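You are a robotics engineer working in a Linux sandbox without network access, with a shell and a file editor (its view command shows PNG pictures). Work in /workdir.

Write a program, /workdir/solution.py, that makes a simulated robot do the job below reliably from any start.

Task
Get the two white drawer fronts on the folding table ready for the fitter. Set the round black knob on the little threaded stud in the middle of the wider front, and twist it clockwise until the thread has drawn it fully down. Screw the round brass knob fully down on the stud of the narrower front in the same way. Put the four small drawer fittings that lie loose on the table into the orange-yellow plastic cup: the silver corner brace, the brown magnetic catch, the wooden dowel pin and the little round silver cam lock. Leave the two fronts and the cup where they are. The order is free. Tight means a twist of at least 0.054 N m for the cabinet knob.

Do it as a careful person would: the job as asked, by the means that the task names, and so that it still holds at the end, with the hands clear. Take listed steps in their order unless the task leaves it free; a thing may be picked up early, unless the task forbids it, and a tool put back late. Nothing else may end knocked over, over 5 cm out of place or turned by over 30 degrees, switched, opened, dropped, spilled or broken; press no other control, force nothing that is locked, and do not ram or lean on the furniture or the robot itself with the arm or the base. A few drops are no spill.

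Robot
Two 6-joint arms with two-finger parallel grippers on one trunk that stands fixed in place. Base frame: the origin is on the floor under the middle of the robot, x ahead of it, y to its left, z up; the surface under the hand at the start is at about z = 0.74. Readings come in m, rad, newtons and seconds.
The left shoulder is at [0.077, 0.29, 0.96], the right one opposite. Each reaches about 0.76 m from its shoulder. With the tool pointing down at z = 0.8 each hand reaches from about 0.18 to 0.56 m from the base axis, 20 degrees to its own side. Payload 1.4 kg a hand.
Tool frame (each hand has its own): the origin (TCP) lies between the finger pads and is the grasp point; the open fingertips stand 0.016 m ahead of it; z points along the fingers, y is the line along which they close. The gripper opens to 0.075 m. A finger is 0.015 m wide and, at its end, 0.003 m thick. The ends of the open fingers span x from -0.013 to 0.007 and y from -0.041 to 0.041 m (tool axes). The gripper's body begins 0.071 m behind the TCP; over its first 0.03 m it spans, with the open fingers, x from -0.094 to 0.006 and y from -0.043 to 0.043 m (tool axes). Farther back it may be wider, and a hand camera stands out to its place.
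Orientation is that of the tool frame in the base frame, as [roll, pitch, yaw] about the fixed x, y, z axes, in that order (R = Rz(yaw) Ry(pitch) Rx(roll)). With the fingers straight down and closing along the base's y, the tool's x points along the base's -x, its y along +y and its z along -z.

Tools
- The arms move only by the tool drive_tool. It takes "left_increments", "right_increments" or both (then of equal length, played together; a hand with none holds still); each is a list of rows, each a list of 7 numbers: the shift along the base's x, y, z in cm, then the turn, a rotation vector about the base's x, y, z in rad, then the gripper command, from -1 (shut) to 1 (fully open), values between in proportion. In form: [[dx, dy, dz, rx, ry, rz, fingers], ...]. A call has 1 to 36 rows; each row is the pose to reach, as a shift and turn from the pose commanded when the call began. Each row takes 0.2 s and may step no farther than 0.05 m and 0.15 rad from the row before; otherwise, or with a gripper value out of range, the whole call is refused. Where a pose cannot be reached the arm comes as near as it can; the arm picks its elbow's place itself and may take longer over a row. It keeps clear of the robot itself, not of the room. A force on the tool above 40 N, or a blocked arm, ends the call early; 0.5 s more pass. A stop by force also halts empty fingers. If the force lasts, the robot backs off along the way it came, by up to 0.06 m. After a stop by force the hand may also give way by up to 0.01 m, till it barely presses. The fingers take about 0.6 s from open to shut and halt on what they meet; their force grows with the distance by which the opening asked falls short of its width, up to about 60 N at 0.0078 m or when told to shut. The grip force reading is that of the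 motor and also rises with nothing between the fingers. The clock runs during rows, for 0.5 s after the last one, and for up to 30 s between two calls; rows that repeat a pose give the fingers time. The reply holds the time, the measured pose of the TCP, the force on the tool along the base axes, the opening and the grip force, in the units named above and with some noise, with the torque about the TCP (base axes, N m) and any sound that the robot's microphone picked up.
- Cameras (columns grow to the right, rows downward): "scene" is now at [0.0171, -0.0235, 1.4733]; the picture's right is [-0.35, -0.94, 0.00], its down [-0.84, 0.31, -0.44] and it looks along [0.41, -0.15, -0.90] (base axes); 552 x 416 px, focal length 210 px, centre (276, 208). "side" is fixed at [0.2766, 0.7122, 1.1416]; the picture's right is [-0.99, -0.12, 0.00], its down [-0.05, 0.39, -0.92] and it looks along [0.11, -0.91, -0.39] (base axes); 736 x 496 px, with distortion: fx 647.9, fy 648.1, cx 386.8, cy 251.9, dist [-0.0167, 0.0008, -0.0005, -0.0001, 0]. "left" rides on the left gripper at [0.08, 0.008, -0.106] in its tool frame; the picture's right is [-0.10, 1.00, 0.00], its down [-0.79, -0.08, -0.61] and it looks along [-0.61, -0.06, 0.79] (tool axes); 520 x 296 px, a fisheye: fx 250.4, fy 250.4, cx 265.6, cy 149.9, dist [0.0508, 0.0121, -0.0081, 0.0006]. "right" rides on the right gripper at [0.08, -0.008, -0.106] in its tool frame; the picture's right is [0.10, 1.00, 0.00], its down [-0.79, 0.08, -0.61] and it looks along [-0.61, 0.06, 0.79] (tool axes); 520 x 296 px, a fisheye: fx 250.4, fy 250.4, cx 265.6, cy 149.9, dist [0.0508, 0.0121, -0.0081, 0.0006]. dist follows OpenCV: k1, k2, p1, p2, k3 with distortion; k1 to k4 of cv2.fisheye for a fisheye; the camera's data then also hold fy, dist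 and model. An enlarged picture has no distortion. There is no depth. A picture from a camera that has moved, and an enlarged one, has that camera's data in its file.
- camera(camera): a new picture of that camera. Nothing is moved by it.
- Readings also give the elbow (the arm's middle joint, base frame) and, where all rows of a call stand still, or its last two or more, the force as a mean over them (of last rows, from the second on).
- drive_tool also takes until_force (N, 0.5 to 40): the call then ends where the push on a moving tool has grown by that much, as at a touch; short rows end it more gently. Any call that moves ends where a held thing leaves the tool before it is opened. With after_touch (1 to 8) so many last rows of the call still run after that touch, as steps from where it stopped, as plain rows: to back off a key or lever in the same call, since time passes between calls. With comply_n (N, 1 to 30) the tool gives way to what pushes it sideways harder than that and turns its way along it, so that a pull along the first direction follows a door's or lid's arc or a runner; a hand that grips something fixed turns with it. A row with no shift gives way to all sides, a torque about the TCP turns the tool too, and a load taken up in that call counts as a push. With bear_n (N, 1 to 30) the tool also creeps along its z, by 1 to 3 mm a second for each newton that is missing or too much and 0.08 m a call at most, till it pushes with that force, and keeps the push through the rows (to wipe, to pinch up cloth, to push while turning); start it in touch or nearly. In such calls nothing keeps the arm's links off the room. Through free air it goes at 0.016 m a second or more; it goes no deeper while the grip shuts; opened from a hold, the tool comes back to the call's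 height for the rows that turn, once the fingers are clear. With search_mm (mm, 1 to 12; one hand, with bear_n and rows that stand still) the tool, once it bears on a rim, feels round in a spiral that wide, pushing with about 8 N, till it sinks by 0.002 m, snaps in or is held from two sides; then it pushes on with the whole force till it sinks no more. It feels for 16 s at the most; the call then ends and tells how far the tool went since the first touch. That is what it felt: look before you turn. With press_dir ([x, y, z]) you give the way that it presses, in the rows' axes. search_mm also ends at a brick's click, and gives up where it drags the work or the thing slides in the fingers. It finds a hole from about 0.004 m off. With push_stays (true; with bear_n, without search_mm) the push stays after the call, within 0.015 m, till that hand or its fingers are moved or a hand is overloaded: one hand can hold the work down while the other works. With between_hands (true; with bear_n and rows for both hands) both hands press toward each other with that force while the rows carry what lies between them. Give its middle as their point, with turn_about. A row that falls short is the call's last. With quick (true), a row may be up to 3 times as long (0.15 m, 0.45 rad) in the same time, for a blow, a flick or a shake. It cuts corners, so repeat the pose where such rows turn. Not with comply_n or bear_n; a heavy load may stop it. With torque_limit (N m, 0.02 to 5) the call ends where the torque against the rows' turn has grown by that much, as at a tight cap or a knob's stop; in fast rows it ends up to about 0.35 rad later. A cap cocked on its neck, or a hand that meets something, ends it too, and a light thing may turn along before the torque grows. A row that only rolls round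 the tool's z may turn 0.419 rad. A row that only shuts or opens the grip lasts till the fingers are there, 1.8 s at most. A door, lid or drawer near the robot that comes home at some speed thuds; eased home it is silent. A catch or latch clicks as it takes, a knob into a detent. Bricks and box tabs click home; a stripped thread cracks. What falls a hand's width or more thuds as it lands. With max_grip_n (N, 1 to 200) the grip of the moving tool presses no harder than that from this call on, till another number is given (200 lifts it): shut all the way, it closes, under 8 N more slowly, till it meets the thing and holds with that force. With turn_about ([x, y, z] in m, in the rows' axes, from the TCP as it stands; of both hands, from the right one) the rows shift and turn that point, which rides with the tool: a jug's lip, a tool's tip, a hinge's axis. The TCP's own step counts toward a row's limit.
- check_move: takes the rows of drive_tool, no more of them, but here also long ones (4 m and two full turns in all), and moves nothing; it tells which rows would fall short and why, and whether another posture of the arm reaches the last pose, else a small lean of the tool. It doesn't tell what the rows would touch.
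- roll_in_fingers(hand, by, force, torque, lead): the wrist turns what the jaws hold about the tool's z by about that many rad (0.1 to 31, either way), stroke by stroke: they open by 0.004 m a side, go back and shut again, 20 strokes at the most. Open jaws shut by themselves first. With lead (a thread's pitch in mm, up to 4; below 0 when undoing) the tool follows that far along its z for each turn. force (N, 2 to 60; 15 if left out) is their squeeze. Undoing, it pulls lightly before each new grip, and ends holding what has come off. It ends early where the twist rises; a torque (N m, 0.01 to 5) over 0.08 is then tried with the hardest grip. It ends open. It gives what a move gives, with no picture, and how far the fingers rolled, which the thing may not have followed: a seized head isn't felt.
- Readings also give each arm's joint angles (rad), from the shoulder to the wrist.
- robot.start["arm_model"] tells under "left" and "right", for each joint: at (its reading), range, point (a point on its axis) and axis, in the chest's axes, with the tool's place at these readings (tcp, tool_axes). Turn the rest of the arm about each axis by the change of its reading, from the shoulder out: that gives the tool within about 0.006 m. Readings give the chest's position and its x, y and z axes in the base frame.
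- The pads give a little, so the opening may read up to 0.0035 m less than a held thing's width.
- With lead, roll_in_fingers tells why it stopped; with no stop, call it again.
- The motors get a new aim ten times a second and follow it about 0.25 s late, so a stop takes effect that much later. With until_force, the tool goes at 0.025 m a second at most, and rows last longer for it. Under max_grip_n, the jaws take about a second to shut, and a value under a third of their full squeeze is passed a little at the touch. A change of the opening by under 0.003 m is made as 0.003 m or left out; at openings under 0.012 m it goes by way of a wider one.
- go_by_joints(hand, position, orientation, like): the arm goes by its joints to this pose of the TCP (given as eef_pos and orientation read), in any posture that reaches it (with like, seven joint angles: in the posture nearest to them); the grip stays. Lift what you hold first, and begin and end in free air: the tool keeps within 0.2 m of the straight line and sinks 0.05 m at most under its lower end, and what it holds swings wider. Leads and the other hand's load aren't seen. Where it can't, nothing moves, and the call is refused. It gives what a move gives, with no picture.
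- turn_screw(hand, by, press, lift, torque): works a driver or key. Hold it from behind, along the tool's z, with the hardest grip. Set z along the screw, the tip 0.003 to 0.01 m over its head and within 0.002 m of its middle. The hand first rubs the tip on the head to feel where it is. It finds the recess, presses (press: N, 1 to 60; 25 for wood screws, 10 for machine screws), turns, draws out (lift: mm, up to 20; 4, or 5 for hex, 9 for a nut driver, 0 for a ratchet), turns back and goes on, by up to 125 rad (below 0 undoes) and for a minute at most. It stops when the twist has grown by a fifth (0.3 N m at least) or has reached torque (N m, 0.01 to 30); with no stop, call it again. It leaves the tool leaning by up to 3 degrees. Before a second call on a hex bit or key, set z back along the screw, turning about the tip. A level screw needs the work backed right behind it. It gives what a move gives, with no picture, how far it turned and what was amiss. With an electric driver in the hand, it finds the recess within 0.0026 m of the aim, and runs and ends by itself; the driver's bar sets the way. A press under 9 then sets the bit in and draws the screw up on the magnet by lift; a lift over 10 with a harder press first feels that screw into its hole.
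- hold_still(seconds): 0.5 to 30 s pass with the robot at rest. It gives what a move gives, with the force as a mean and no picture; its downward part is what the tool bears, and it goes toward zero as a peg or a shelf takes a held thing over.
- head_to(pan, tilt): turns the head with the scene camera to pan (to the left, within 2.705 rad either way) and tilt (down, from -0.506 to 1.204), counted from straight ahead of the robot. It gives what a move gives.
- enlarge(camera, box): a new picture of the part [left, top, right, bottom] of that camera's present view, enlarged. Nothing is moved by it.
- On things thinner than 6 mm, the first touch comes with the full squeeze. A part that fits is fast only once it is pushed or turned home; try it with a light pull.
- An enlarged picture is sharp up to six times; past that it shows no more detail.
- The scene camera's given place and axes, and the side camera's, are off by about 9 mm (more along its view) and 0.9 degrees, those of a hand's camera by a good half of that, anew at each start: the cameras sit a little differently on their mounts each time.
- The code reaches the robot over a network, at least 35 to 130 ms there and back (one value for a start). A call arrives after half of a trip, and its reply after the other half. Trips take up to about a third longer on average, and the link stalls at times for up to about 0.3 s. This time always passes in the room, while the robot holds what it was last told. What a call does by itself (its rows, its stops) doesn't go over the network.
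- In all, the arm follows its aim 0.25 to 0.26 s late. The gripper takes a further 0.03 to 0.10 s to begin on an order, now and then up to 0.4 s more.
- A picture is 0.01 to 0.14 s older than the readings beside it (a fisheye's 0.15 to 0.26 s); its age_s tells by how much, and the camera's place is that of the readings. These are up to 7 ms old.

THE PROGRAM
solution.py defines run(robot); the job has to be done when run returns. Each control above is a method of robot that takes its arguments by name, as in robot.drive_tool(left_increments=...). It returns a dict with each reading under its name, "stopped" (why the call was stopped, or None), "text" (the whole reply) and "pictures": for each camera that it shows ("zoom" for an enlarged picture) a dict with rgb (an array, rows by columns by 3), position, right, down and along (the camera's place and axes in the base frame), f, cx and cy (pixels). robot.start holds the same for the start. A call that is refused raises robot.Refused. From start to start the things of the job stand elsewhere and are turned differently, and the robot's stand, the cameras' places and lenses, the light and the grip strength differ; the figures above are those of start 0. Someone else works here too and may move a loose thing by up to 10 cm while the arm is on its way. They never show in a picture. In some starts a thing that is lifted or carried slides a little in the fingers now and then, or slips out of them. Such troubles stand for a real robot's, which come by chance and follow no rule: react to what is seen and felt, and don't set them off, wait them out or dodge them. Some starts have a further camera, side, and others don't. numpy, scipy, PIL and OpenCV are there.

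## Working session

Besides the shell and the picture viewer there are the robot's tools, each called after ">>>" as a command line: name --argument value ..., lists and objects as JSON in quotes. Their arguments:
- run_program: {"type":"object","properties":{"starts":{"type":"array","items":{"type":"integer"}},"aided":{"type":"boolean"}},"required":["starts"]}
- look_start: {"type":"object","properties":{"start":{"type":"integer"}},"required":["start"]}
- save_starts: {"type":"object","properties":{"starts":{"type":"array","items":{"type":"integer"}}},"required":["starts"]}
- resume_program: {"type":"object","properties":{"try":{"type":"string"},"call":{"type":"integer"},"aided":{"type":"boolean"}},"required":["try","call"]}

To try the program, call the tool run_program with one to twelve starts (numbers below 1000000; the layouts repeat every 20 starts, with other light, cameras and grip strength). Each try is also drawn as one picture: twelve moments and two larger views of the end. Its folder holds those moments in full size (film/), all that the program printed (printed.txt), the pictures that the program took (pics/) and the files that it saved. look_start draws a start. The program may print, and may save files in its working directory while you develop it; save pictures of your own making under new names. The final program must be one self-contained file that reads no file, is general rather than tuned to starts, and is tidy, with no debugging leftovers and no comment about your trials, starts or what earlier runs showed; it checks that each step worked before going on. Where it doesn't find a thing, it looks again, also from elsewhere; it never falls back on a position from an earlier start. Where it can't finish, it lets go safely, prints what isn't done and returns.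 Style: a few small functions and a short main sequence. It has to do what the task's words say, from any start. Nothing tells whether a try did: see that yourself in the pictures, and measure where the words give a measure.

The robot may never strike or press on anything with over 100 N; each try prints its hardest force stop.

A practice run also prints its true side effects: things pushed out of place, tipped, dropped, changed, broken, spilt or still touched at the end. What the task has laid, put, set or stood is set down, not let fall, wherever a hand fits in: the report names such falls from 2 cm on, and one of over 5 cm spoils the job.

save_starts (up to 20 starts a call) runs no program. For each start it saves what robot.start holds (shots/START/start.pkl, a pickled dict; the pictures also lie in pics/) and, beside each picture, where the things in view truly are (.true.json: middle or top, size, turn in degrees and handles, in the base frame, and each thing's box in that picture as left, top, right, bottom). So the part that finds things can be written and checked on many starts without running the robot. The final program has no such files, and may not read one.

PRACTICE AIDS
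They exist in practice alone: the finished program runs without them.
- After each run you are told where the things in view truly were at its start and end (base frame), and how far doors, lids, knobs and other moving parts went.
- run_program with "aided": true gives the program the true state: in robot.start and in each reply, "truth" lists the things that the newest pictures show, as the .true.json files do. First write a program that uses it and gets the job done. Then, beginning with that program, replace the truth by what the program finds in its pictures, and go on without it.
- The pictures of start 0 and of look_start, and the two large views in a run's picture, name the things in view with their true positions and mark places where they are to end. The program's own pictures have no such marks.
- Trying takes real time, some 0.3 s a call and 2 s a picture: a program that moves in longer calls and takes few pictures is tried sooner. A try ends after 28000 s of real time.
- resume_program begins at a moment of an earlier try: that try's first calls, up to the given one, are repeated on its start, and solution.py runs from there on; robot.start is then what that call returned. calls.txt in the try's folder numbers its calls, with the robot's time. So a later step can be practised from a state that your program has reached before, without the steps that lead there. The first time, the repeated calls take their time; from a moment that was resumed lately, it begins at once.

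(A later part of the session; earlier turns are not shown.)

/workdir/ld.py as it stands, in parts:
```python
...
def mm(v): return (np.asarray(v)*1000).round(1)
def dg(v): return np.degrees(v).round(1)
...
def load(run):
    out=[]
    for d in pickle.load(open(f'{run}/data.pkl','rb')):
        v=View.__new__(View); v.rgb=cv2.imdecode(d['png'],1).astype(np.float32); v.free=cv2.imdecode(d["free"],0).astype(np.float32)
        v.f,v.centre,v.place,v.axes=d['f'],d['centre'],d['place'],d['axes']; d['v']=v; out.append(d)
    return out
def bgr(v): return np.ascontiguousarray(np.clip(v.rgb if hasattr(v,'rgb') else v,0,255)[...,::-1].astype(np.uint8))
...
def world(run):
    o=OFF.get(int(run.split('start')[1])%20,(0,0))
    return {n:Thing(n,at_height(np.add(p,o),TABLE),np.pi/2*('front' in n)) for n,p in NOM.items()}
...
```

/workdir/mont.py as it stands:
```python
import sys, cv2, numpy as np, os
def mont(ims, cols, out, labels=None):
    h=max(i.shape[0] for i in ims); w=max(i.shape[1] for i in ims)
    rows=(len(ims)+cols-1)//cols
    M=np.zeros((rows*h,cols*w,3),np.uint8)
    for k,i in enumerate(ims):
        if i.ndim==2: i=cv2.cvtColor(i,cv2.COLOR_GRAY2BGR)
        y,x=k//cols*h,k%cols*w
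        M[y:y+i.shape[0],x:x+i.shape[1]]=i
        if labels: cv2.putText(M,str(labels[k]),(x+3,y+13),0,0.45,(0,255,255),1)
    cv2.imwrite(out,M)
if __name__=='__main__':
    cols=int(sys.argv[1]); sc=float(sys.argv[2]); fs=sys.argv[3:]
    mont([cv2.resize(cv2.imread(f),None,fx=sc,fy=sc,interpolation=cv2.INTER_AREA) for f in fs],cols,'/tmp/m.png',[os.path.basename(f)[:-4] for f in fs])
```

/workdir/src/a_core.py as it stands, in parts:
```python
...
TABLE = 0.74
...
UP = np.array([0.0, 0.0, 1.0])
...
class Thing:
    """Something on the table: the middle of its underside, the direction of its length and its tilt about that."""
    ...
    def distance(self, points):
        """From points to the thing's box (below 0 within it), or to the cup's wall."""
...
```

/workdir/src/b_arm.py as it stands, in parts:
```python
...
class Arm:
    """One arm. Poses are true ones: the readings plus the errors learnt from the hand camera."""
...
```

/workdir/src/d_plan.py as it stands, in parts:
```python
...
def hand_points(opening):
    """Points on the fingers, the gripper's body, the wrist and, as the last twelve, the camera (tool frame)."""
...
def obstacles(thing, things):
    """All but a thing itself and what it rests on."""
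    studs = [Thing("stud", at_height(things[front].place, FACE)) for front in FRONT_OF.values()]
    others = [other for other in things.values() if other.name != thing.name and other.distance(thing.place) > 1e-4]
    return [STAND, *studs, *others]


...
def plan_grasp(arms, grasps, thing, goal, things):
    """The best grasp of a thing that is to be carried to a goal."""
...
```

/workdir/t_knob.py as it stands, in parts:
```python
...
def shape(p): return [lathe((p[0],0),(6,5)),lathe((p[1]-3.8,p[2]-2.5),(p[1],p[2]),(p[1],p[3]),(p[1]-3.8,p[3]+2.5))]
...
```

>>> run_program --starts '[142,143,145,146,152,153,154,155,156,157,158,159]' --aided true

```text
start 142: the program ran to its end; ended at 873 s after 476 calls; force stops 0; side effects: none; picture: runs/019_start142/film.png
truly, at the start (base frame, m): deep drawer front middle [0.41, -0.16, 0.749], turned 90.0 degrees; small drawer front middle [0.4, 0.14, 0.749], turned 90.0 degrees; corner brace middle [0.54, -0.2, 0.746], turned 0.0 degrees; parts cup middle [0.56, -0.01, 0.77], turned 0.0 degrees; magnetic catch middle [0.54, -0.13, 0.746], turned 0.0 degrees; dowel pin middle [0.53, 0.11, 0.745], turned 0.0 degrees; cam lock middle [0.53, 0.18, 0.746], turned 0.0 degrees; cabinet knob middle [0.27, -0.1, 0.754], turned 0.0 degrees; cabinet knob middle [0.27, 0.08, 0.754], turned 0.0 degrees
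truly, at the end (base frame, m): deep drawer front middle [0.412, -0.15, 0.749], turned 88.0 degrees; small drawer front middle [0.41, 0.149, 0.749], turned 85.0 degrees; corner brace middle [0.581, -0.014, 0.758], turned 48.0 degrees; parts cup middle [0.561, -0.01, 0.77], turned 0.0 degrees; magnetic catch middle [0.563, 0.002, 0.761], turned 37.0 degrees; dowel pin middle [0.559, 0.006, 0.749], turned -22.0 degrees; cam lock middle [0.587, -0.026, 0.751], turned -126.0 degrees; cabinet knob middle [0.412, -0.15, 0.774], turned 79.0 degrees; cabinet knob middle [0.41, 0.149, 0.774], turned 119.0 degrees; sash brush middle [0.491, -0.7, 0.748], turned 0.0 degrees; claw hammer middle [0.62, -0.416, 0.754], turned 12.0 degrees
truly, parts that move: heat pump remote power button slides from 0 (shut) to 3 (open) mm: -0 at the start, -0 to -0 on the way, -0 at the end; left nail slides from 0 (shut) to 26 (open) mm: 0 at the start, 0 to 0 on the way, 0 at the end
dowel: the dowel is not where it was
Done.

start 143: the program ran to its end; ended at 874 s after 493 calls; force stops 0; side effects: none; picture: runs/019_start143/film.png
truly, at the start (base frame, m): deep drawer front middle [0.41, -0.16, 0.749], turned 90.0 degrees; small drawer front middle [0.4, 0.14, 0.749], turned 90.0 degrees; corner brace middle [0.54, -0.2, 0.746], turned 0.0 degrees; parts cup middle [0.56, -0.01, 0.77], turned 0.0 degrees; magnetic catch middle [0.54, -0.13, 0.746], turned 0.0 degrees; dowel pin middle [0.53, 0.11, 0.745], turned 0.0 degrees; cam lock middle [0.53, 0.18, 0.746], turned 0.0 degrees; cabinet knob middle [0.27, -0.1, 0.754], turned 0.0 degrees; cabinet knob middle [0.27, 0.08, 0.754], turned 0.0 degrees
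truly, at the end (base frame, m): deep drawer front middle [0.411, -0.158, 0.749], turned 87.0 degrees; small drawer front middle [0.404, 0.142, 0.749], turned 88.0 degrees; corner brace middle [0.576, 0.002, 0.763], turned 33.0 degrees; parts cup middle [0.562, -0.01, 0.77], turned 0.0 degrees; magnetic catch middle [0.57, 0.001, 0.75], turned 34.0 degrees; dowel pin middle [0.566, -0.032, 0.749], turned 4.0 degrees; cam lock middle [0.59, -0.021, 0.751], turned -34.0 degrees; cabinet knob middle [0.411, -0.158, 0.774], turned 76.0 degrees; cabinet knob middle [0.404, 0.142, 0.774], turned 122.0 degrees; sash brush middle [0.491, -0.7, 0.748], turned 0.0 degrees; claw hammer middle [0.62, -0.416, 0.754], turned 12.0 degrees
truly, parts that move: left nail slides from 0 (shut) to 26 (open) mm: 0 at the start, 0 to 0 on the way, 0 at the end; heat pump remote power button slides from 0 (shut) to 3 (open) mm: -0 at the start, -0 to -0 on the way, -0 at the end; heat pump remote warmer button slides from 0 (shut) to 3 (open) mm: -0 at the start, -0 to -0 on the way, -0 at the end; heat pump remote cooler button slides from 0 (shut) to 3 (open) mm: -0 at the start, -0 to -0 on the way, -0 at the end
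dowel: the dowel is not where it was
Done.

start 145: the program ran to its end; ended at 794 s after 420 calls; force stops 0; side effects: none; picture: runs/019_start145/film.png
truly, at the start (base frame, m): deep drawer front middle [0.41, -0.16, 0.749], turned 90.0 degrees; small drawer front middle [0.4, 0.14, 0.749], turned 90.0 degrees; corner brace middle [0.54, -0.2, 0.746], turned 0.0 degrees; parts cup middle [0.56, -0.01, 0.77], turned 0.0 degrees; magnetic catch middle [0.54, -0.13, 0.746], turned 0.0 degrees; dowel pin middle [0.53, 0.11, 0.745], turned 0.0 degrees; cam lock middle [0.53, 0.18, 0.746], turned 0.0 degrees; cabinet knob middle [0.27, -0.1, 0.754], turned 0.0 degrees; cabinet knob middle [0.27, 0.08, 0.754], turned 0.0 degrees
truly, at the end (base frame, m): deep drawer front middle [0.41, -0.16, 0.749], turned 85.0 degrees; small drawer front middle [0.399, 0.14, 0.749], turned 88.0 degrees; corner brace middle [0.576, -0.005, 0.762], turned 19.0 degrees; parts cup middle [0.561, -0.01, 0.77], turned 0.0 degrees; magnetic catch middle [0.564, 0.006, 0.75], turned 21.0 degrees; dowel pin middle [0.571, -0.024, 0.749], turned -36.0 degrees; cam lock middle [0.583, -0.018, 0.751], turned -34.0 degrees; cabinet knob middle [0.41, -0.16, 0.774], turned 75.0 degrees; sash brush middle [0.491, -0.7, 0.748], turned 0.0 degrees; cabinet knob middle [0.399, 0.14, 0.774], turned 120.0 degrees; claw hammer middle [0.62, -0.416, 0.754], turned 12.0 degrees
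truly, parts that move: heat pump remote power button slides from 0 (shut) to 3 (open) mm: -0 at the start, -0 to -0 on the way, -0 at the end; left nail slides from 0 (shut) to 26 (open) mm: 0 at the start, 0 to 0 on the way, 0 at the end
Done.

start 146: the program ran to its end; ended at 757 s after 416 calls; force stops 0; side effects: none; picture: runs/019_start146/film.png
truly, at the start (base frame, m): deep drawer front middle [0.41, -0.16, 0.749], turned 90.0 degrees; small drawer front middle [0.4, 0.14, 0.749], turned 90.0 degrees; corner brace middle [0.54, -0.2, 0.746], turned 0.0 degrees; parts cup middle [0.56, -0.01, 0.77], turned 0.0 degrees; magnetic catch middle [0.54, -0.13, 0.746], turned 0.0 degrees; dowel pin middle [0.53, 0.11, 0.745], turned 0.0 degrees; cam lock middle [0.53, 0.18, 0.746], turned 0.0 degrees; cabinet knob middle [0.27, -0.1, 0.754], turned 0.0 degrees; cabinet knob middle [0.27, 0.08, 0.754], turned 0.0 degrees
truly, at the end (base frame, m): deep drawer front middle [0.41, -0.154, 0.749], turned 87.0 degrees; small drawer front middle [0.403, 0.145, 0.749], turned 87.0 degrees; corner brace middle [0.553, -0.027, 0.767], turned 47.0 degrees; parts cup middle [0.56, -0.009, 0.77], turned 0.0 degrees; magnetic catch middle [0.551, -0.016, 0.756], turned 29.0 degrees; dowel pin middle [0.555, 0.008, 0.75], turned -33.0 degrees; cam lock middle [0.577, -0.019, 0.75], turned -25.0 degrees; cabinet knob middle [0.403, 0.145, 0.774], turned 122.0 degrees; cabinet knob middle [0.41, -0.154, 0.774], turned 78.0 degrees; sash brush middle [0.491, -0.7, 0.748], turned 0.0 degrees; claw hammer middle [0.62, -0.416, 0.754], turned 12.0 degrees; oak tread sample middle [0.65, 0.38, 0.75], turned 3.0 degrees
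truly, parts that move: left nail slides from 0 (shut) to 26 (open) mm: 0 at the start, 0 to 0 on the way, 0 at the end; middle nail slides from 0 (shut) to 26 (open) mm: 0 at the start, 0 to 0 on the way, 0 at the end; heat pump remote power button slides from 0 (shut) to 3 (open) mm: -0 at the start, -0 to -0 on the way, -0 at the end; heat pump remote cooler button slides from 0 (shut) to 3 (open) mm: -0 at the start, -0 to -0 on the way, -0 at the end
Done.

start 152: the program ran to its end; ended at 755 s after 423 calls; force stops 0; side effects: none; picture: runs/019_start152/film.png
truly, at the start (base frame, m): deep drawer front middle [0.51, -0.11, 0.749], turned 90.0 degrees; small drawer front middle [0.5, 0.19, 0.749], turned 90.0 degrees; corner brace middle [0.64, -0.15, 0.746], turned 0.0 degrees; parts cup middle [0.66, 0.04, 0.77], turned 0.0 degrees; magnetic catch middle [0.64, -0.08, 0.746], turned 0.0 degrees; dowel pin middle [0.63, 0.16, 0.745], turned 0.0 degrees; cam lock middle [0.63, 0.23, 0.746], turned 0.0 degrees; cabinet knob middle [0.37, 0.13, 0.754], turned 0.0 degrees; cabinet knob middle [0.37, -0.05, 0.754], turned 0.0 degrees
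truly, at the end (base frame, m): deep drawer front middle [0.507, -0.109, 0.749], turned 88.0 degrees; small drawer front middle [0.504, 0.193, 0.749], turned 89.0 degrees; corner brace middle [0.674, 0.048, 0.763], turned 12.0 degrees; parts cup middle [0.66, 0.04, 0.77], turned 0.0 degrees; magnetic catch middle [0.656, 0.037, 0.75], turned 40.0 degrees; dowel pin middle [0.669, 0.065, 0.748], turned -23.0 degrees; cam lock middle [0.678, 0.033, 0.75], turned -22.0 degrees; cabinet knob middle [0.504, 0.193, 0.774], turned 116.0 degrees
truly, parts that move: middle nail slides from 0 (shut) to 26 (open) mm: 0 at the start, 0 to 0 on the way, 0 at the end; heat pump remote power button slides from 0 (shut) to 3 (open) mm: -0 at the start, -0 to -0 on the way, -0 at the end; heat pump remote warmer button slides from 0 (shut) to 3 (open) mm: -0 at the start, -0 to -0 on the way, -0 at the end; heat pump remote cooler button slides from 0 (shut) to 3 (open) mm: -0 at the start, -0 to -0 on the way, -0 at the end
Done.

start 153: the program ran to its end; ended at 1355 s after 695 calls; force stops 0; side effects: none; picture: runs/019_start153/film.png
truly, at the start (base frame, m): deep drawer front middle [0.46, -0.21, 0.749], turned 90.0 degrees; small drawer front middle [0.45, 0.09, 0.749], turned 90.0 degrees; corner brace middle [0.59, -0.25, 0.746], turned 0.0 degrees; parts cup middle [0.61, -0.06, 0.77], turned 0.0 degrees; magnetic catch middle [0.59, -0.18, 0.746], turned 0.0 degrees; dowel pin middle [0.58, 0.06, 0.745], turned 0.0 degrees; cam lock middle [0.58, 0.13, 0.746], turned 0.0 degrees; cabinet knob middle [0.32, 0.03, 0.754], turned 0.0 degrees; cabinet knob middle [0.32, -0.15, 0.754], turned 0.0 degrees
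truly, at the end (base frame, m): deep drawer front middle [0.46, -0.209, 0.749], turned 88.0 degrees; small drawer front middle [0.452, 0.092, 0.749], turned 88.0 degrees; corner brace middle [0.62, -0.05, 0.763], turned 24.0 degrees; parts cup middle [0.611, -0.06, 0.77], turned 0.0 degrees; magnetic catch middle [0.621, -0.052, 0.75], turned 21.0 degrees; dowel pin middle [0.606, -0.035, 0.748], turned 12.0 degrees; cam lock middle [0.625, -0.072, 0.75], turned -167.0 degrees; cabinet knob middle [0.46, -0.209, 0.774], turned 82.0 degrees
truly, parts that move: middle nail slides from 0 (shut) to 26 (open) mm: 0 at the start, 0 to 0 on the way, 0 at the end; heat pump remote warmer button slides from 0 (shut) to 3 (open) mm: -0 at the start, -0 to -0 on the way, -0 at the end
brass knob: stopped in row 6 (left hand): the held thing left the tool; the commanded pose is now the measured one
brass knob: stopped in row 13 (left hand): the held thing left the tool; the commanded pose is now the measured one
brass knob: it is not in the fingers
Done.

start 154: the program ran to its end; ended at 890 s after 489 calls; force stops 0; side effects: none; picture: runs/019_start154/film.png
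truly, at the start (base frame, m): deep drawer front middle [0.46, -0.26, 0.749], turned 90.0 degrees; small drawer front middle [0.45, 0.04, 0.749], turned 90.0 degrees; corner brace middle [0.59, -0.3, 0.746], turned 0.0 degrees; parts cup middle [0.61, -0.11, 0.77], turned 0.0 degrees; magnetic catch middle [0.59, -0.23, 0.746], turned 0.0 degrees; dowel pin middle [0.58, 0.01, 0.745], turned 0.0 degrees; cam lock middle [0.58, 0.08, 0.746], turned 0.0 degrees; cabinet knob middle [0.32, -0.2, 0.754], turned 0.0 degrees; cabinet knob middle [0.32, -0.02, 0.754], turned 0.0 degrees
truly, at the end (base frame, m): deep drawer front middle [0.458, -0.259, 0.749], turned 87.0 degrees; small drawer front middle [0.446, 0.047, 0.749], turned 88.0 degrees; corner brace middle [0.623, -0.118, 0.758], turned -19.0 degrees; parts cup middle [0.609, -0.106, 0.77], turned -2.0 degrees; magnetic catch middle [0.607, -0.097, 0.752], turned 19.0 degrees; dowel pin middle [0.609, -0.11, 0.749], turned 22.0 degrees; cam lock middle [0.611, -0.134, 0.752], turned 17.0 degrees; cabinet knob middle [0.458, -0.259, 0.774], turned 85.0 degrees
truly, parts that move: middle nail slides from 0 (shut) to 26 (open) mm: 0 at the start, 0 to 0 on the way, 0 at the end; heat pump remote power button slides from 0 (shut) to 3 (open) mm: -0 at the start, -0 to -0 on the way, -0 at the end; heat pump remote warmer button slides from 0 (shut) to 3 (open) mm: -0 at the start, -0 to -0 on the way, -0 at the end; right nail slides from 0 (shut) to 26 (open) mm: 0 at the start, 0 to 0 on the way, 0 at the end; left nail slides from 0 (shut) to 26 (open) mm: 0 at the start, 0 to 0 on the way, 0 at the end; heat pump remote cooler button slides from 0 (shut) to 3 (open) mm: -0 at the start, -0 to -0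 on the way, -0 at the end
cam lock: it is not in the fingers
Done.

start 155: the program ran to its end; ended at 828 s after 462 calls; force stops 0; side effects: none; picture: runs/019_start155/film.png
truly, at the start (base frame, m): deep drawer front middle [0.46, -0.16, 0.749], turned 90.0 degrees; small drawer front middle [0.45, 0.14, 0.749], turned 90.0 degrees; corner brace middle [0.59, -0.2, 0.746], turned 0.0 degrees; parts cup middle [0.61, -0.01, 0.77], turned 0.0 degrees; magnetic catch middle [0.59, -0.13, 0.746], turned 0.0 degrees; dowel pin middle [0.58, 0.11, 0.745], turned 0.0 degrees; cam lock middle [0.58, 0.18, 0.746], turned 0.0 degrees; cabinet knob middle [0.32, 0.08, 0.754], turned 0.0 degrees; cabinet knob middle [0.32, -0.1, 0.754], turned 0.0 degrees
truly, at the end (base frame, m): deep drawer front middle [0.458, -0.158, 0.749], turned 88.0 degrees; small drawer front middle [0.443, 0.146, 0.749], turned 89.0 degrees; corner brace middle [0.626, 0.002, 0.765], turned 27.0 degrees; parts cup middle [0.61, -0.01, 0.77], turned 0.0 degrees; magnetic catch middle [0.611, -0.008, 0.756], turned 21.0 degrees; dowel pin middle [0.6, -0.023, 0.748], turned -22.0 degrees; cam lock middle [0.636, -0.023, 0.752], turned -129.0 degrees; cabinet knob middle [0.443, 0.146, 0.774], turned 119.0 degrees; cabinet knob middle [0.458, -0.158, 0.774], turned 84.0 degrees
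truly, parts that move: left nail slides from 0 (shut) to 26 (open) mm: 0 at the start, 0 to 0 on the way, 0 at the end; heat pump remote power button slides from 0 (shut) to 3 (open) mm: -0 at the start, -0 to -0 on the way, -0 at the end; heat pump remote warmer button slides from 0 (shut) to 3 (open) mm: -0 at the start, -0 to -0 on the way, -0 at the end; heat pump remote cooler button slides from 0 (shut) to 3 (open) mm: -0 at the start, -0 to -0 on the way, -0 at the end
dowel: the dowel is not where it was
Done.

start 156: the program ran to its end; ended at 328 s after 215 calls; force stops 0; side effects: screw cup tipped; screw cup was pushed out of place; picture: runs/019_start156/film.png
truly, at the start (base frame, m): deep drawer front middle [0.36, -0.26, 0.749], turned 90.0 degrees; small drawer front middle [0.35, 0.04, 0.749], turned 90.0 degrees; corner brace middle [0.49, -0.3, 0.746], turned 0.0 degrees; parts cup middle [0.51, -0.11, 0.77], turned 0.0 degrees; magnetic catch middle [0.49, -0.23, 0.746], turned 0.0 degrees; dowel pin middle [0.48, 0.01, 0.745], turned 0.0 degrees; cam lock middle [0.48, 0.08, 0.746], turned 0.0 degrees; cabinet knob middle [0.22, -0.02, 0.754], turned 0.0 degrees; cabinet knob middle [0.22, -0.2, 0.754], turned 0.0 degrees
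truly, at the end (base frame, m): deep drawer front middle [0.36, -0.26, 0.749], turned 90.0 degrees; small drawer front middle [0.35, 0.04, 0.749], turned 90.0 degrees; corner brace middle [0.49, -0.3, 0.746], turned 0.0 degrees; parts cup middle [0.51, -0.122, 0.786], turned -3.0 degrees; magnetic catch middle [0.49, -0.23, 0.746], turned 0.0 degrees; dowel pin middle [0.469, -0.054, 0.745], turned -3.0 degrees; cam lock middle [0.48, 0.08, 0.746], turned 0.0 degrees; cabinet knob middle [0.22, -0.2, 0.754], turned 0.0 degrees; claw hammer middle [0.57, -0.516, 0.754], turned 12.0 degrees; sash brush middle [0.441, -0.8, 0.748], turned 0.0 degrees
dowel: the dowel is not where it was
dowel: the cup does not look as it should
survey: the cup is not in sight
survey: the cup is not in sight
survey: the cup is not in sight
survey: the cup is not in sight
survey: the cup is not in sight
survey: the cup is not in sight
survey: the cup is not in sight
survey: the cup is not in sight
survey: the cup is not in sight
survey: the cup is not in sight
survey: the cup is not in sight
survey: the cup is not in sight
survey: the cup is not in sight
survey: the cup is not in sight
Not done: dowel, cam lock, catch, brace, black knob, brass knob.

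start 157: the program ran to its end; ended at 792 s after 461 calls; force stops 0; side effects: none; picture: runs/019_start157/film.png
truly, at the start (base frame, m): deep drawer front middle [0.46, -0.21, 0.749], turned 90.0 degrees; small drawer front middle [0.45, 0.09, 0.749], turned 90.0 degrees; corner brace middle [0.59, -0.25, 0.746], turned 0.0 degrees; parts cup middle [0.61, -0.06, 0.77], turned 0.0 degrees; magnetic catch middle [0.59, -0.18, 0.746], turned 0.0 degrees; dowel pin middle [0.58, 0.06, 0.745], turned 0.0 degrees; cam lock middle [0.58, 0.13, 0.746], turned 0.0 degrees; cabinet knob middle [0.32, -0.15, 0.754], turned 0.0 degrees; cabinet knob middle [0.32, 0.03, 0.754], turned 0.0 degrees
truly, at the end (base frame, m): deep drawer front middle [0.459, -0.21, 0.749], turned 88.0 degrees; small drawer front middle [0.45, 0.09, 0.749], turned 88.0 degrees; corner brace middle [0.629, -0.06, 0.762], turned 33.0 degrees; parts cup middle [0.611, -0.059, 0.77], turned 0.0 degrees; magnetic catch middle [0.62, -0.049, 0.75], turned 11.0 degrees; dowel pin middle [0.622, -0.073, 0.748], turned -15.0 degrees; cam lock middle [0.635, -0.08, 0.759], turned -15.0 degrees; cabinet knob middle [0.459, -0.21, 0.774], turned 83.0 degrees
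truly, parts that move: heat pump remote warmer button slides from 0 (shut) to 3 (open) mm: -0 at the start, -0 to -0 on the way, -0 at the end
Done.

start 158: the program ran to its end; ended at 829 s after 453 calls; force stops 0; side effects: none; picture: runs/019_start158/film.png
truly, at the start (base frame, m): deep drawer front middle [0.41, -0.16, 0.749], turned 90.0 degrees; small drawer front middle [0.4, 0.14, 0.749], turned 90.0 degrees; corner brace middle [0.54, -0.2, 0.746], turned 0.0 degrees; parts cup middle [0.56, -0.01, 0.77], turned 0.0 degrees; magnetic catch middle [0.54, -0.13, 0.746], turned 0.0 degrees; dowel pin middle [0.53, 0.11, 0.745], turned 0.0 degrees; cam lock middle [0.53, 0.18, 0.746], turned 0.0 degrees; cabinet knob middle [0.27, -0.1, 0.754], turned 0.0 degrees; cabinet knob middle [0.27, 0.08, 0.754], turned 0.0 degrees
truly, at the end (base frame, m): deep drawer front middle [0.411, -0.157, 0.749], turned 87.0 degrees; small drawer front middle [0.403, 0.142, 0.749], turned 88.0 degrees; corner brace middle [0.575, 0.002, 0.763], turned 37.0 degrees; parts cup middle [0.56, -0.01, 0.77], turned 0.0 degrees; magnetic catch middle [0.568, 0.001, 0.75], turned 31.0 degrees; dowel pin middle [0.547, -0.022, 0.749], turned -28.0 degrees; cam lock middle [0.582, -0.018, 0.75], turned -53.0 degrees; cabinet knob middle [0.403, 0.142, 0.774], turned 122.0 degrees; cabinet knob middle [0.411, -0.157, 0.774], turned 80.0 degrees; sash brush middle [0.491, -0.7, 0.748], turned 0.0 degrees
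truly, parts that move: heat pump remote power button slides from 0 (shut) to 3 (open) mm: -0 at the start, -0 to -0 on the way, -0 at the end; left nail slides from 0 (shut) to 26 (open) mm: 0 at the start, 0 to 0 on the way, 0 at the end
Done.

start 159: the program ran to its end; ended at 2330 s after 1982 calls; force stops 0; side effects: none; picture: runs/019_start159/film.png
truly, at the start (base frame, m): deep drawer front middle [0.36, -0.26, 0.749], turned 90.0 degrees; small drawer front middle [0.35, 0.04, 0.749], turned 90.0 degrees; corner brace middle [0.49, -0.3, 0.746], turned 0.0 degrees; parts cup middle [0.51, -0.11, 0.77], turned 0.0 degrees; magnetic catch middle [0.49, -0.23, 0.746], turned 0.0 degrees; dowel pin middle [0.48, 0.01, 0.745], turned 0.0 degrees; cam lock middle [0.48, 0.08, 0.746], turned 0.0 degrees; cabinet knob middle [0.22, -0.02, 0.754], turned 0.0 degrees; cabinet knob middle [0.22, -0.2, 0.754], turned 0.0 degrees
truly, at the end (base frame, m): deep drawer front middle [0.358, -0.259, 0.749], turned 82.0 degrees; small drawer front middle [0.349, 0.04, 0.749], turned 87.0 degrees; corner brace middle [0.508, -0.113, 0.763], turned 7.0 degrees; parts cup middle [0.511, -0.11, 0.77], turned 0.0 degrees; magnetic catch middle [0.517, -0.095, 0.754], turned 21.0 degrees; dowel pin middle [0.52, -0.125, 0.749], turned -34.0 degrees; cam lock middle [0.533, -0.133, 0.76], turned -6.0 degrees; cabinet knob middle [0.358, -0.259, 0.774], turned 19.0 degrees; claw hammer middle [0.57, -0.516, 0.754], turned 12.0 degrees; sash brush middle [0.441, -0.8, 0.748], turned 0.0 degrees; oak tread sample middle [0.6, 0.28, 0.75], turned 3.0 degrees
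truly, parts that move: heat pump remote power button slides from 0 (shut) to 3 (open) mm: -0 at the start, -0 to -0 on the way, -0 at the end; heat pump remote warmer button slides from 0 (shut) to 3 (open) mm: -0 at the start, -0 to -0 on the way, -0 at the end
black knob: the knob does not get tight
black knob: the knob does not get tight
brass knob: it is not in the fingers
black knob: the knob does not get tight
Done.
```

```bash
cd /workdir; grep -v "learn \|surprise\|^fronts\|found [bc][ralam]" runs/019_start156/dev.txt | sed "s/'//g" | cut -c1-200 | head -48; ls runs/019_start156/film
```

```text
  found cup [(0.7, 510, -108, 740, 0, *), (0.69, 510, -109, 740, 0), (0.27, 225, -36, 740, 0)]
  found dowel [(1.02, 480, 11, 740, -1, *), (0.46, 507, 214, 740, 0), (0.44, 473, 292, 740, 90), (0.42, 647, 34, 740, 141)]
== dowel 8 109 7.1
mount left [ 3.6 -3.3  3.1]
  grasp left [476.4  11.  757. ] z [14.8 -0.3] y [ 1.2 57.3  0. ] 35.5 tilt 0.0
   spot dowel 0.78 [4.3 1.7] 1.2
   spot dowel 0.0 [0. 0.] 1.2
TROUBLE dowel the dowel is not where it was 37
  found cup [(0.69, 510, -108, 740, 0, *), (0.68, 510, -109, 740, 0), (0.26, 225, -35, 740, 0)]
  found dowel [(0.88, 471, -50, 740, 0, *), (0.47, 506, 214, 740, 0), (0.44, 474, 268, 740, 88), (0.38, 726, 226, 740, -2)]
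== dowel 47 229 87.1
mount right [-2.3  0.7  7.1]
  look dowel [(0.91, 475, -48, 740, -3, 0)]
    # 72 [(dowel , [0.471, -0.051, 0.745], -3.0, 0, 0.74)]
  grasp right [472.4 -48.1 756.8] z [ 9.9 -0.5] y [ 2.8 57.2  0. ] 35.5 tilt 0.0
   spot dowel 0.77 [ 2.1 -2.4] -1.6
   spot dowel 0.7 [0. 0.] -2.8
    settled 1 [0.8 0.2 0.3] [-1.2 -7.8 -5.9]
  down 1.0 4.6 # 82 t 163.2 tcp [474.6 -50.5 761.4] z [ 9.8 -0.4] j6 0.466 F [2.4 1.4 3.7] T [ 0.02 -0.09 -0.05] w 0.0348 0.1
  touch 4.6 lean 10.0 off [-3.9 -0.3  0. ]
  down 1.0 2.7 # 85 t 167.2 tcp [472.7 -50.4 764.1] z [10.3 -0.6] j6 0.468 F [2.7 1.6 0.6] T [ 0.03  0.05 -0.04] w 0.0351 0.0
  gripped # 87 t 171.0 tcp [471.8 -51.  764.1] z [10.1 -0.7] j6 0.464 F [ 0.7  0.  -1.2] T [0.03 0.05 0.03] w 0.0081 38.4
   spot cup 0.35 [ 4.8 -4.9] 0.0
   round cup [ 3.3 -1.1 -1.8] [0. 0.] 0.37
TROUBLE dowel the cup does not look as it should 91
  down 1.0 2.5 # 95 t 188.7 tcp [469.8 -50.8 763.9] z [ 9.5 -0.9] j6 0.469 F [-0.6  0.3  2.9] T [ 0.   -0.04 -0.01] w 0.0081 38.3
  found cup [(0.34, 503, -119, 740, 0), (0.34, 503, -119, 740, 0), (0.24, 226, 17, 740, 0)]
TROUBLE survey the cup is not in sight 107
  found cup [(0.31, 500, -111, 740, 0), (0.31, 504, -118, 740, 0), (0.22, 225, -37, 740, 0)]
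TROUBLE survey the cup is not in sight 115
  found cup [(0.33, 502, -119, 740, 0), (0.33, 502, -118, 740, 0), (0.26, 224, 16, 740, 0)]
TROUBLE survey the cup is not in sight 123
  found cup [(0.32, 504, -118, 740, 0), (0.32, 504, -118, 740, 0), (0.25, 224, 16, 740, 0)]
TROUBLE survey the cup is not in sight 131
  found cup [(0.34, 503, -119, 740, 0), (0.34, 502, -119, 740, 0), (0.23, 222, -52, 740, 0)]
TROUBLE survey the cup is not in sight 139
  found cup [(0.29, 500, -112, 740, 0), (0.29, 502, -119, 740, 0), (0.22, 226, -37, 740, 0), (0.2, 572, -160, 740, 0)]
TROUBLE survey the cup is not in sight 147
  found cup [(0.33, 504, -119, 740, 0), (0.25, 224, 15, 740, 0)]
TROUBLE survey the cup is not in sight 155
  found cup [(0.33, 504, -119, 740, 0), (0.22, 224, -39, 740, 0)]
TROUBLE survey the cup is not in sight 163
  found cup [(0.34, 502, -120, 740, 0), (0.33, 502, -119, 740, 0), (0.23, 224, -50, 740, 0)]
TROUBLE survey the cup is not in sight 171
  found cup [(0.29, 501, -118, 740, 0), (0.29, 501, -118, 740, 0), (0.22, 225, -50, 740, 0), (0.2, 572, -160, 740, 0)]
TROUBLE survey the cup is not in sight 179
  found cup [(0.32, 503, -118, 740, 0), (0.26, 225, -35, 740, 0)]
TROUBLE survey the cup is not in sight 187
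00_0s.png
01_38s.png
02_55s.png
03_67s.png
04_86s.png
05_122s.png
06_147s.png
07_173s.png
08_207s.png
09_235s.png
10_280s.png
11_328s.png
```

```bash
cd /workdir; awk '/== black/{f=1} f' runs/019_start159/dev.txt | grep "gap \|fine\|stroke\|TROUBLE\|to turn\|swings\|STOP" | sed "s/'//g" | sed 's/\[(deep d, \[[^]]*\], \([0-9.]*\), 0, 0.74)/F\1/' | cut -c1-170 | head -75
```

```text
  swings [ 1.8 -1.8]
  gap 5.9 foot [ 359.8 -259.6  764.5] front [ 360.2 -259.5  739.7] 89.9 # 243 F90.0, (cabine, [0.36, -0.26, 0.78], -174.0, 0, 0.765)]
  to turn 9.06 9.21
  stroke 3.56 # 249 t 432.1 tcp [ 360.9 -263.5  791.7] z [ 1.1 -1.2] j6 1.691 F [3.7 0.  1.6] T [-0.09  0.16  0.04] w 0.0306 25.0
  gap 3.6 foot [ 359.4 -259.9  762.3] front [ 359.7 -259.4  739.7] 89.8 # 256 F90.0, (cabine, [0.36, -0.26, 0.777], -17.0, 0, 0.763)]
  to turn 5.5 5.66
  stroke 3.56 # 263 t 468.9 tcp [ 360.7 -262.5  789.4] z [ 0.7 -0.3] j6 1.696 F [ 2.5 -0.2  2.2] T [-0.09  0.09  0.03] w 0.0306 25.6
  gap 1.3 foot [ 359.4 -259.6  760.1] front [ 359.8 -259.7  739.8] 89.8 # 270 F90.0, (cabine, [0.36, -0.26, 0.775], 139.0, 0, 0.761)]
  to turn 1.94 2.12
  stroke 1.78 # 275 t 498.0 tcp [ 363.2 -260.7  789.5] z [ 0.8 -0.8] j6 0.079 F [-3.9 -0.5  2.6] T [ 0.08 -0.08  0.18] w 0.0302 24.2
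    fine 0.06 along -0.0 T [-0.03 -0.08  0.16] F [-3.1 -0.1  3.1] # 280 F90.0, (cabine, [0.36, -0.26, 0.774], 33.0, 0, 0.759)]
    fine 0.12 along 0.0 T [ 0.01 -0.03  0.2 ] F [-0.8 -0.4  3.8] # 283 F90.0, (cabine, [0.36, -0.26, 0.774], 30.0, 0, 0.759)]
    fine 0.18 along 0.0 T [-0.02 -0.05  0.22] F [-2.   0.   3.9] # 286 F90.0, (cabine, [0.36, -0.26, 0.774], 27.0, 0, 0.759)]
    fine 0.21 along 0.1 T [-0.04  0.01  0.37] F [1.1 0.9 3.3] # 289 F90.0, (cabine, [0.36, -0.26, 0.774], 27.0, 0, 0.759)]
    fine 0.27 along 0.1 T [-0.06  0.08  0.39] F [2.2 1.4 2.4] # 292 F90.0, (cabine, [0.36, -0.26, 0.774], 27.0, 0, 0.759)]
    fine 0.34 along 0.1 T [-0.04  0.05  0.31] F [2.4 0.6 1.5] # 295 F90.0, (cabine, [0.36, -0.26, 0.774], 27.0, 0, 0.759)]
    fine 0.40 along 0.1 T [-0.06  0.09  0.32] F [2.6 2.3 1.3] # 298 F90.0, (cabine, [0.36, -0.26, 0.774], 27.0, 0, 0.759)]
    fine 0.45 along 0.1 T [-0.01  0.07  0.37] F [3.9 0.6 1.1] # 301 F90.0, (cabine, [0.36, -0.26, 0.774], 27.0, 0, 0.759)]
    fine 0.51 along 0.1 T [-0.07  0.05  0.42] F [2.2 1.2 1.4] # 304 F90.0, (cabine, [0.36, -0.26, 0.774], 27.0, 0, 0.759)]
    fine 0.57 along 0.1 T [0.03 0.09 0.34] F [4.7 0.4 1.9] # 307 F90.0, (cabine, [0.36, -0.26, 0.774], 27.0, 0, 0.759)]
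    fine 0.63 along 0.1 T [0.05 0.07 0.39] F [ 3.9 -0.4  1. ] # 310 F90.0, (cabine, [0.36, -0.26, 0.774], 27.0, 0, 0.759)]
    fine 0.70 along 0.4 T [-0.04 -0.02  0.31] F [3.  0.6 0.5] # 313 F90.0, (cabine, [0.36, -0.26, 0.774], 26.0, 0, 0.759)]
    fine 0.76 along 0.4 T [-0.01  0.04  0.32] F [2.9 0.6 1.2] # 316 F90.0, (cabine, [0.36, -0.26, 0.774], 26.0, 0, 0.759)]
    fine 0.81 along 0.4 T [-0.06  0.03  0.38] F [3.3 1.5 1.3] # 319 F90.0, (cabine, [0.36, -0.26, 0.774], 26.0, 0, 0.759)]
    fine 0.87 along 0.4 T [0.   0.02 0.35] F [3.9 1.1 1. ] # 322 F90.0, (cabine, [0.36, -0.26, 0.774], 26.0, 0, 0.759)]
    fine 0.93 along 1.0 T [-0.05  0.02  0.36] F [2.5 2.2 1.5] # 325 F89.0, (cabine, [0.361, -0.26, 0.774], 26.0, 0, 0.759)]
  gap -0.0 foot [ 359.8 -259.3  758.6] front [ 360.  -259.2  739.6] 88.9 # 332 F89.0, (cabine, [0.361, -0.26, 0.774], 26.0, 0, 0.759)]
  to turn -0.76 -0.01
  stroke 0.00 # 337 t 554.6 tcp [ 359.6 -259.9  787.9] z [-0.3 -0. ] j6 -1.573 F [-0.8  0.5  6. ] T [ 0.1   0.05 -0.07] w 0.0306 25.6
    fine 0.03 along 0.1 T [0.04 0.   0.29] F [-4.1 -1.4  4.9] # 342 F89.0, (cabine, [0.361, -0.26, 0.774], 26.0, 0, 0.759)]
    fine 0.09 along 0.2 T [-0.03  0.11  0.3 ] F [-2.8 -0.6  3.4] # 345 F89.0, (cabine, [0.361, -0.26, 0.774], 26.0, 0, 0.759)]
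    fine 0.14 along 0.1 T [0.01 0.05 0.37] F [-2.5 -1.7  3.3] # 348 F89.0, (cabine, [0.361, -0.26, 0.774], 26.0, 0, 0.759)]
    fine 0.20 along 0.2 T [0.02 0.08 0.33] F [-2.7 -0.5  3.2] # 351 F89.0, (cabine, [0.361, -0.26, 0.774], 26.0, 0, 0.759)]
    fine 0.26 along 0.2 T [0.02 0.07 0.28] F [-3.3 -0.9  3.1] # 354 F89.0, (cabine, [0.361, -0.26, 0.774], 26.0, 0, 0.759)]
    fine 0.32 along 0.2 T [-0.08 -0.07  0.28] F [-3.3 -0.2  3. ] # 357 F89.0, (cabine, [0.361, -0.26, 0.774], 26.0, 0, 0.759)]
    fine 0.38 along 0.3 T [-0.04 -0.08  0.3 ] F [-3.4  0.7  3.8] # 360 F89.0, (cabine, [0.361, -0.26, 0.774], 26.0, 0, 0.759)]
    fine 0.44 along 0.2 T [-0.12 -0.16  0.35] F [-3.3  1.   3.1] # 363 F89.0, (cabine, [0.361, -0.26, 0.774], 26.0, 0, 0.759)]
    fine 0.49 along 0.3 T [-0.08 -0.02  0.37] F [-3.1  0.3  4.3] # 366 F89.0, (cabine, [0.361, -0.26, 0.774], 26.0, 0, 0.759)]
    fine 0.56 along 0.3 T [-0.05  0.07  0.29] F [-2.3 -0.2  3. ] # 369 F89.0, (cabine, [0.361, -0.26, 0.774], 26.0, 0, 0.759)]
    fine 0.62 along 0.3 T [-0.06 -0.07  0.26] F [-4.3 -0.3  4.2] # 372 F89.0, (cabine, [0.361, -0.26, 0.774], 26.0, 0, 0.759)]
    fine 0.68 along 0.3 T [-0.09  0.06  0.3 ] F [-1.8  0.3  4.1] # 375 F89.0, (cabine, [0.361, -0.26, 0.774], 26.0, 0, 0.759)]
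    fine 0.73 along 0.3 T [-0.04 -0.1   0.38] F [-3.5  0.1  3.7] # 378 F89.0, (cabine, [0.361, -0.26, 0.774], 26.0, 0, 0.759)]
    fine 0.79 along 0.3 T [-0.03  0.02  0.38] F [-1.5  1.7  3.5] # 381 F89.0, (cabine, [0.361, -0.26, 0.774], 26.0, 0, 0.759)]
    fine 0.85 along 0.3 T [-0.09 -0.01  0.31] F [-1.7  0.4  3.6] # 384 F89.0, (cabine, [0.361, -0.26, 0.774], 26.0, 0, 0.759)]
    fine 0.91 along 0.2 T [-0.01  0.01  0.29] F [-3.  -1.1  3.3] # 387 F89.0, (cabine, [0.361, -0.26, 0.774], 26.0, 0, 0.759)]
  gap 0.2 foot [ 359.4 -259.   759.3] front [ 359.7 -259.5  740.1] 88.9 # 394 F89.0, (cabine, [0.361, -0.26, 0.774], 26.0, 0, 0.759)]
  to turn -1.68 0.33
  stroke 0.00 # 398 t 605.9 tcp [ 359.3 -259.3  789. ] z [ 0.2 -0.1] j6 -1.574 F [-3.   0.5  4.9] T [ 0.04 -0.03  0.04] w 0.0306 24.0
    fine 0.04 along -0.0 T [ 0.08 -0.05  0.2 ] F [-4.  -1.7  4.7] # 403 F89.0, (cabine, [0.361, -0.26, 0.774], 26.0, 0, 0.759)]
    fine 0.10 along 0.1 T [0.04 0.04 0.27] F [-2.1 -1.8  2.3] # 406 F89.0, (cabine, [0.361, -0.26, 0.774], 26.0, 0, 0.759)]
    fine 0.15 along 0.2 T [-0.07  0.09  0.41] F [-3.3  0.   3.7] # 409 F89.0, (cabine, [0.361, -0.26, 0.774], 26.0, 0, 0.759)]
    fine 0.21 along 0.3 T [ 0.04 -0.05  0.31] F [-4.1 -1.1  2.4] # 412 F89.0, (cabine, [0.361, -0.26, 0.774], 26.0, 0, 0.759)]
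    fine 0.27 along 0.3 T [-0.05  0.    0.27] F [-3.1 -0.1  1.7] # 415 F89.0, (cabine, [0.361, -0.26, 0.774], 26.0, 0, 0.759)]
    fine 0.33 along 0.3 T [-0.06 -0.03  0.28] F [-3.1 -0.6  2.4] # 418 F89.0, (cabine, [0.361, -0.26, 0.774], 26.0, 0, 0.759)]
    fine 0.39 along 0.3 T [-0.06  0.    0.32] F [-2.7  0.4  1.7] # 421 F89.0, (cabine, [0.361, -0.26, 0.774], 26.0, 0, 0.759)]
    fine 0.44 along 0.3 T [0.03 0.05 0.34] F [-1.4 -1.9  2. ] # 424 F89.0, (cabine, [0.361, -0.26, 0.774], 26.0, 0, 0.759)]
    fine 0.50 along 0.3 T [-0.04 -0.03  0.35] F [-3.4 -1.1  1.4] # 427 F89.0, (cabine, [0.361, -0.26, 0.774], 26.0, 0, 0.759)]
    fine 0.56 along 0.3 T [-0.06  0.07  0.32] F [-3.  -0.5  2.6] # 430 F89.0, (cabine, [0.361, -0.26, 0.774], 26.0, 0, 0.759)]
    fine 0.62 along 0.4 T [-0.08  0.04  0.27] F [-3.1 -0.5  1.7] # 433 F89.0, (cabine, [0.361, -0.26, 0.774], 26.0, 0, 0.759)]
    fine 0.68 along 0.3 T [-0.02  0.05  0.3 ] F [-2.5  0.2  2.6] # 436 F89.0, (cabine, [0.361, -0.26, 0.774], 26.0, 0, 0.759)]
    fine 0.74 along 0.4 T [-0.04 -0.02  0.37] F [-2.1 -0.4  2.1] # 439 F89.0, (cabine, [0.361, -0.26, 0.774], 26.0, 0, 0.759)]
    fine 0.79 along 0.8 T [-0.08 -0.08  0.37] F [-2.7 -1.1  1.5] # 442 F89.0, (cabine, [0.361, -0.26, 0.774], 25.0, 0, 0.759)]
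    fine 0.85 along 1.1 T [-0.06 -0.1   0.38] F [-4.4  0.1  1.3] # 445 F88.0, (cabine, [0.361, -0.26, 0.774], 25.0, 0, 0.759)]
    fine 0.92 along 1.1 T [ 0.   -0.01  0.32] F [-3.7 -0.8  2.3] # 448 F88.0, (cabine, [0.361, -0.26, 0.774], 25.0, 0, 0.759)]
  gap 0.1 foot [ 359.2 -259.1  759. ] front [ 359.7 -258.8  739.9] 87.8 # 455 F88.0, (cabine, [0.361, -0.26, 0.774], 25.0, 0, 0.759)]
  to turn -2.38 0.22
  stroke 0.00 # 460 t 659.2 tcp [ 358.9 -259.5  788. ] z [-0.3  0.3] j6 -1.576 F [-3.7  0.6  3.6] T [ 0.03 -0.09  0.03] w 0.0306 25.6
    fine 0.03 along 0.1 T [ 0.09 -0.01  0.25] F [-3.3 -1.2  3.3] # 465 F88.0, (cabine, [0.361, -0.26, 0.774], 25.0, 0, 0.759)]
    fine 0.09 along 0.2 T [0.07 0.06 0.3 ] F [-2.3 -1.4  3.7] # 468 F88.0, (cabine, [0.361, -0.26, 0.774], 25.0, 0, 0.759)]
    fine 0.15 along 0.0 T [ 0.07 -0.02  0.32] F [-3.  -0.9  3.8] # 471 F88.0, (cabine, [0.361, -0.26, 0.774], 25.0, 0, 0.759)]
    fine 0.20 along 0.2 T [0.05 0.05 0.37] F [-3.2 -0.7  3.1] # 474 F88.0, (cabine, [0.361, -0.26, 0.774], 25.0, 0, 0.759)]
    fine 0.27 along 0.3 T [0.   0.12 0.27] F [-1.1 -0.7  4. ] # 477 F88.0, (cabine, [0.361, -0.26, 0.774], 25.0, 0, 0.759)]
    fine 0.33 along 0.3 T [0.01 0.07 0.24] F [-2.4 -1.3  2.9] # 480 F88.0, (cabine, [0.361, -0.26, 0.774], 25.0, 0, 0.759)]
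    fine 0.39 along 0.3 T [-0.02 -0.02  0.29] F [-3.  -0.7  3.1] # 483 F88.0, (cabine, [0.361, -0.26, 0.774], 25.0, 0, 0.759)]
    fine 0.44 along 0.3 T [-0.02  0.05  0.36] F [-1.7  0.1  2.4] # 486 F88.0, (cabine, [0.361, -0.26, 0.774], 25.0, 0, 0.759)]
```

```bash
cd /workdir; cat > t_x.py <<'E'
from ld import *
import types
D=load('runs/019_start156')
ims=[cv2.resize(bgr(d['v']),(420,int(420*d['v'].rgb.shape[0]/d['v'].rgb.shape[1]))) for d in D if d['tag'] in('dowel','cup','look dowel')][2:]
ims+=[cv2.resize(cv2.imread(f'runs/019_start156/film/{n}.png'),(420,316)) for n in ('06_147s','07_173s','08_207s')]
ims.append(cv2.resize(bgr([d for d in D if d['tag']=='wide'][2]['v']),(420,316)))
mont(ims,4,'/tmp/m.png',['']*len(ims))
for d in D:
    if d['tag'] in('dowel','cup','look dowel'): print(d['n'],[(t['name'],t['centre'],t['tilt']) for t in d['truth'] if 'cup' in t['name'] or 'dowel' in t['name']])
r=types.SimpleNamespace(start=pickle.load(open('runs/019_start156/start.pkl','rb'))); arms=[Arm(r,'left'),Arm(r,'right')]
W=world('start16'); W['cup'].place[:2]=.510,-.108
k=W['dowel']=Thing('dowel',np.array([.475,-.048,TABLE]),np.radians(-3))
g=plan_grasp(arms,fitting_grasps,k,W['cup'].place,W)
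pts=(g.tcp+np.outer([0,.02,.04],UP))[:,None]+hand_points(g.opening)@g.axes.T
print(g.arm.side,mm(g.tcp),dg(g.axes[:,2]),dg(g.axes[:,1]),g.opening,{o.name:mm(o.distance(pts).min(1)).tolist() for o in obstacles(k,W) if o.distance(pts).min()<.03})
E
python3 t_x.py
```

```text
34 [('parts cup', [0.51, -0.11, 0.77], 0), ('dowel pin', [0.48, 0.01, 0.745], 0)]
37 [('parts cup', [0.51, -0.11, 0.77], 0), ('dowel pin', [0.471, -0.051, 0.745], 0)]
72 [('parts cup', [0.51, -0.11, 0.77], 0), ('dowel pin', [0.471, -0.051, 0.745], 0)]
76 [('parts cup', [0.51, -0.11, 0.77], 0), ('dowel pin', [0.471, -0.051, 0.745], 0)]
79 [('parts cup', [0.513, -0.111, 0.79], 54), ('dowel pin', [0.471, -0.051, 0.745], 0)]
91 [('parts cup', [0.51, -0.122, 0.786], 76), ('dowel pin', [0.506, -0.103, 0.854], 3)]
right [473.1 -47.9 756.5] [  5.   -0.3 -57.1] [ 3.  57.2  0. ] 0.0355 {'cup': [0.1, 0.1, 0.1]}
```

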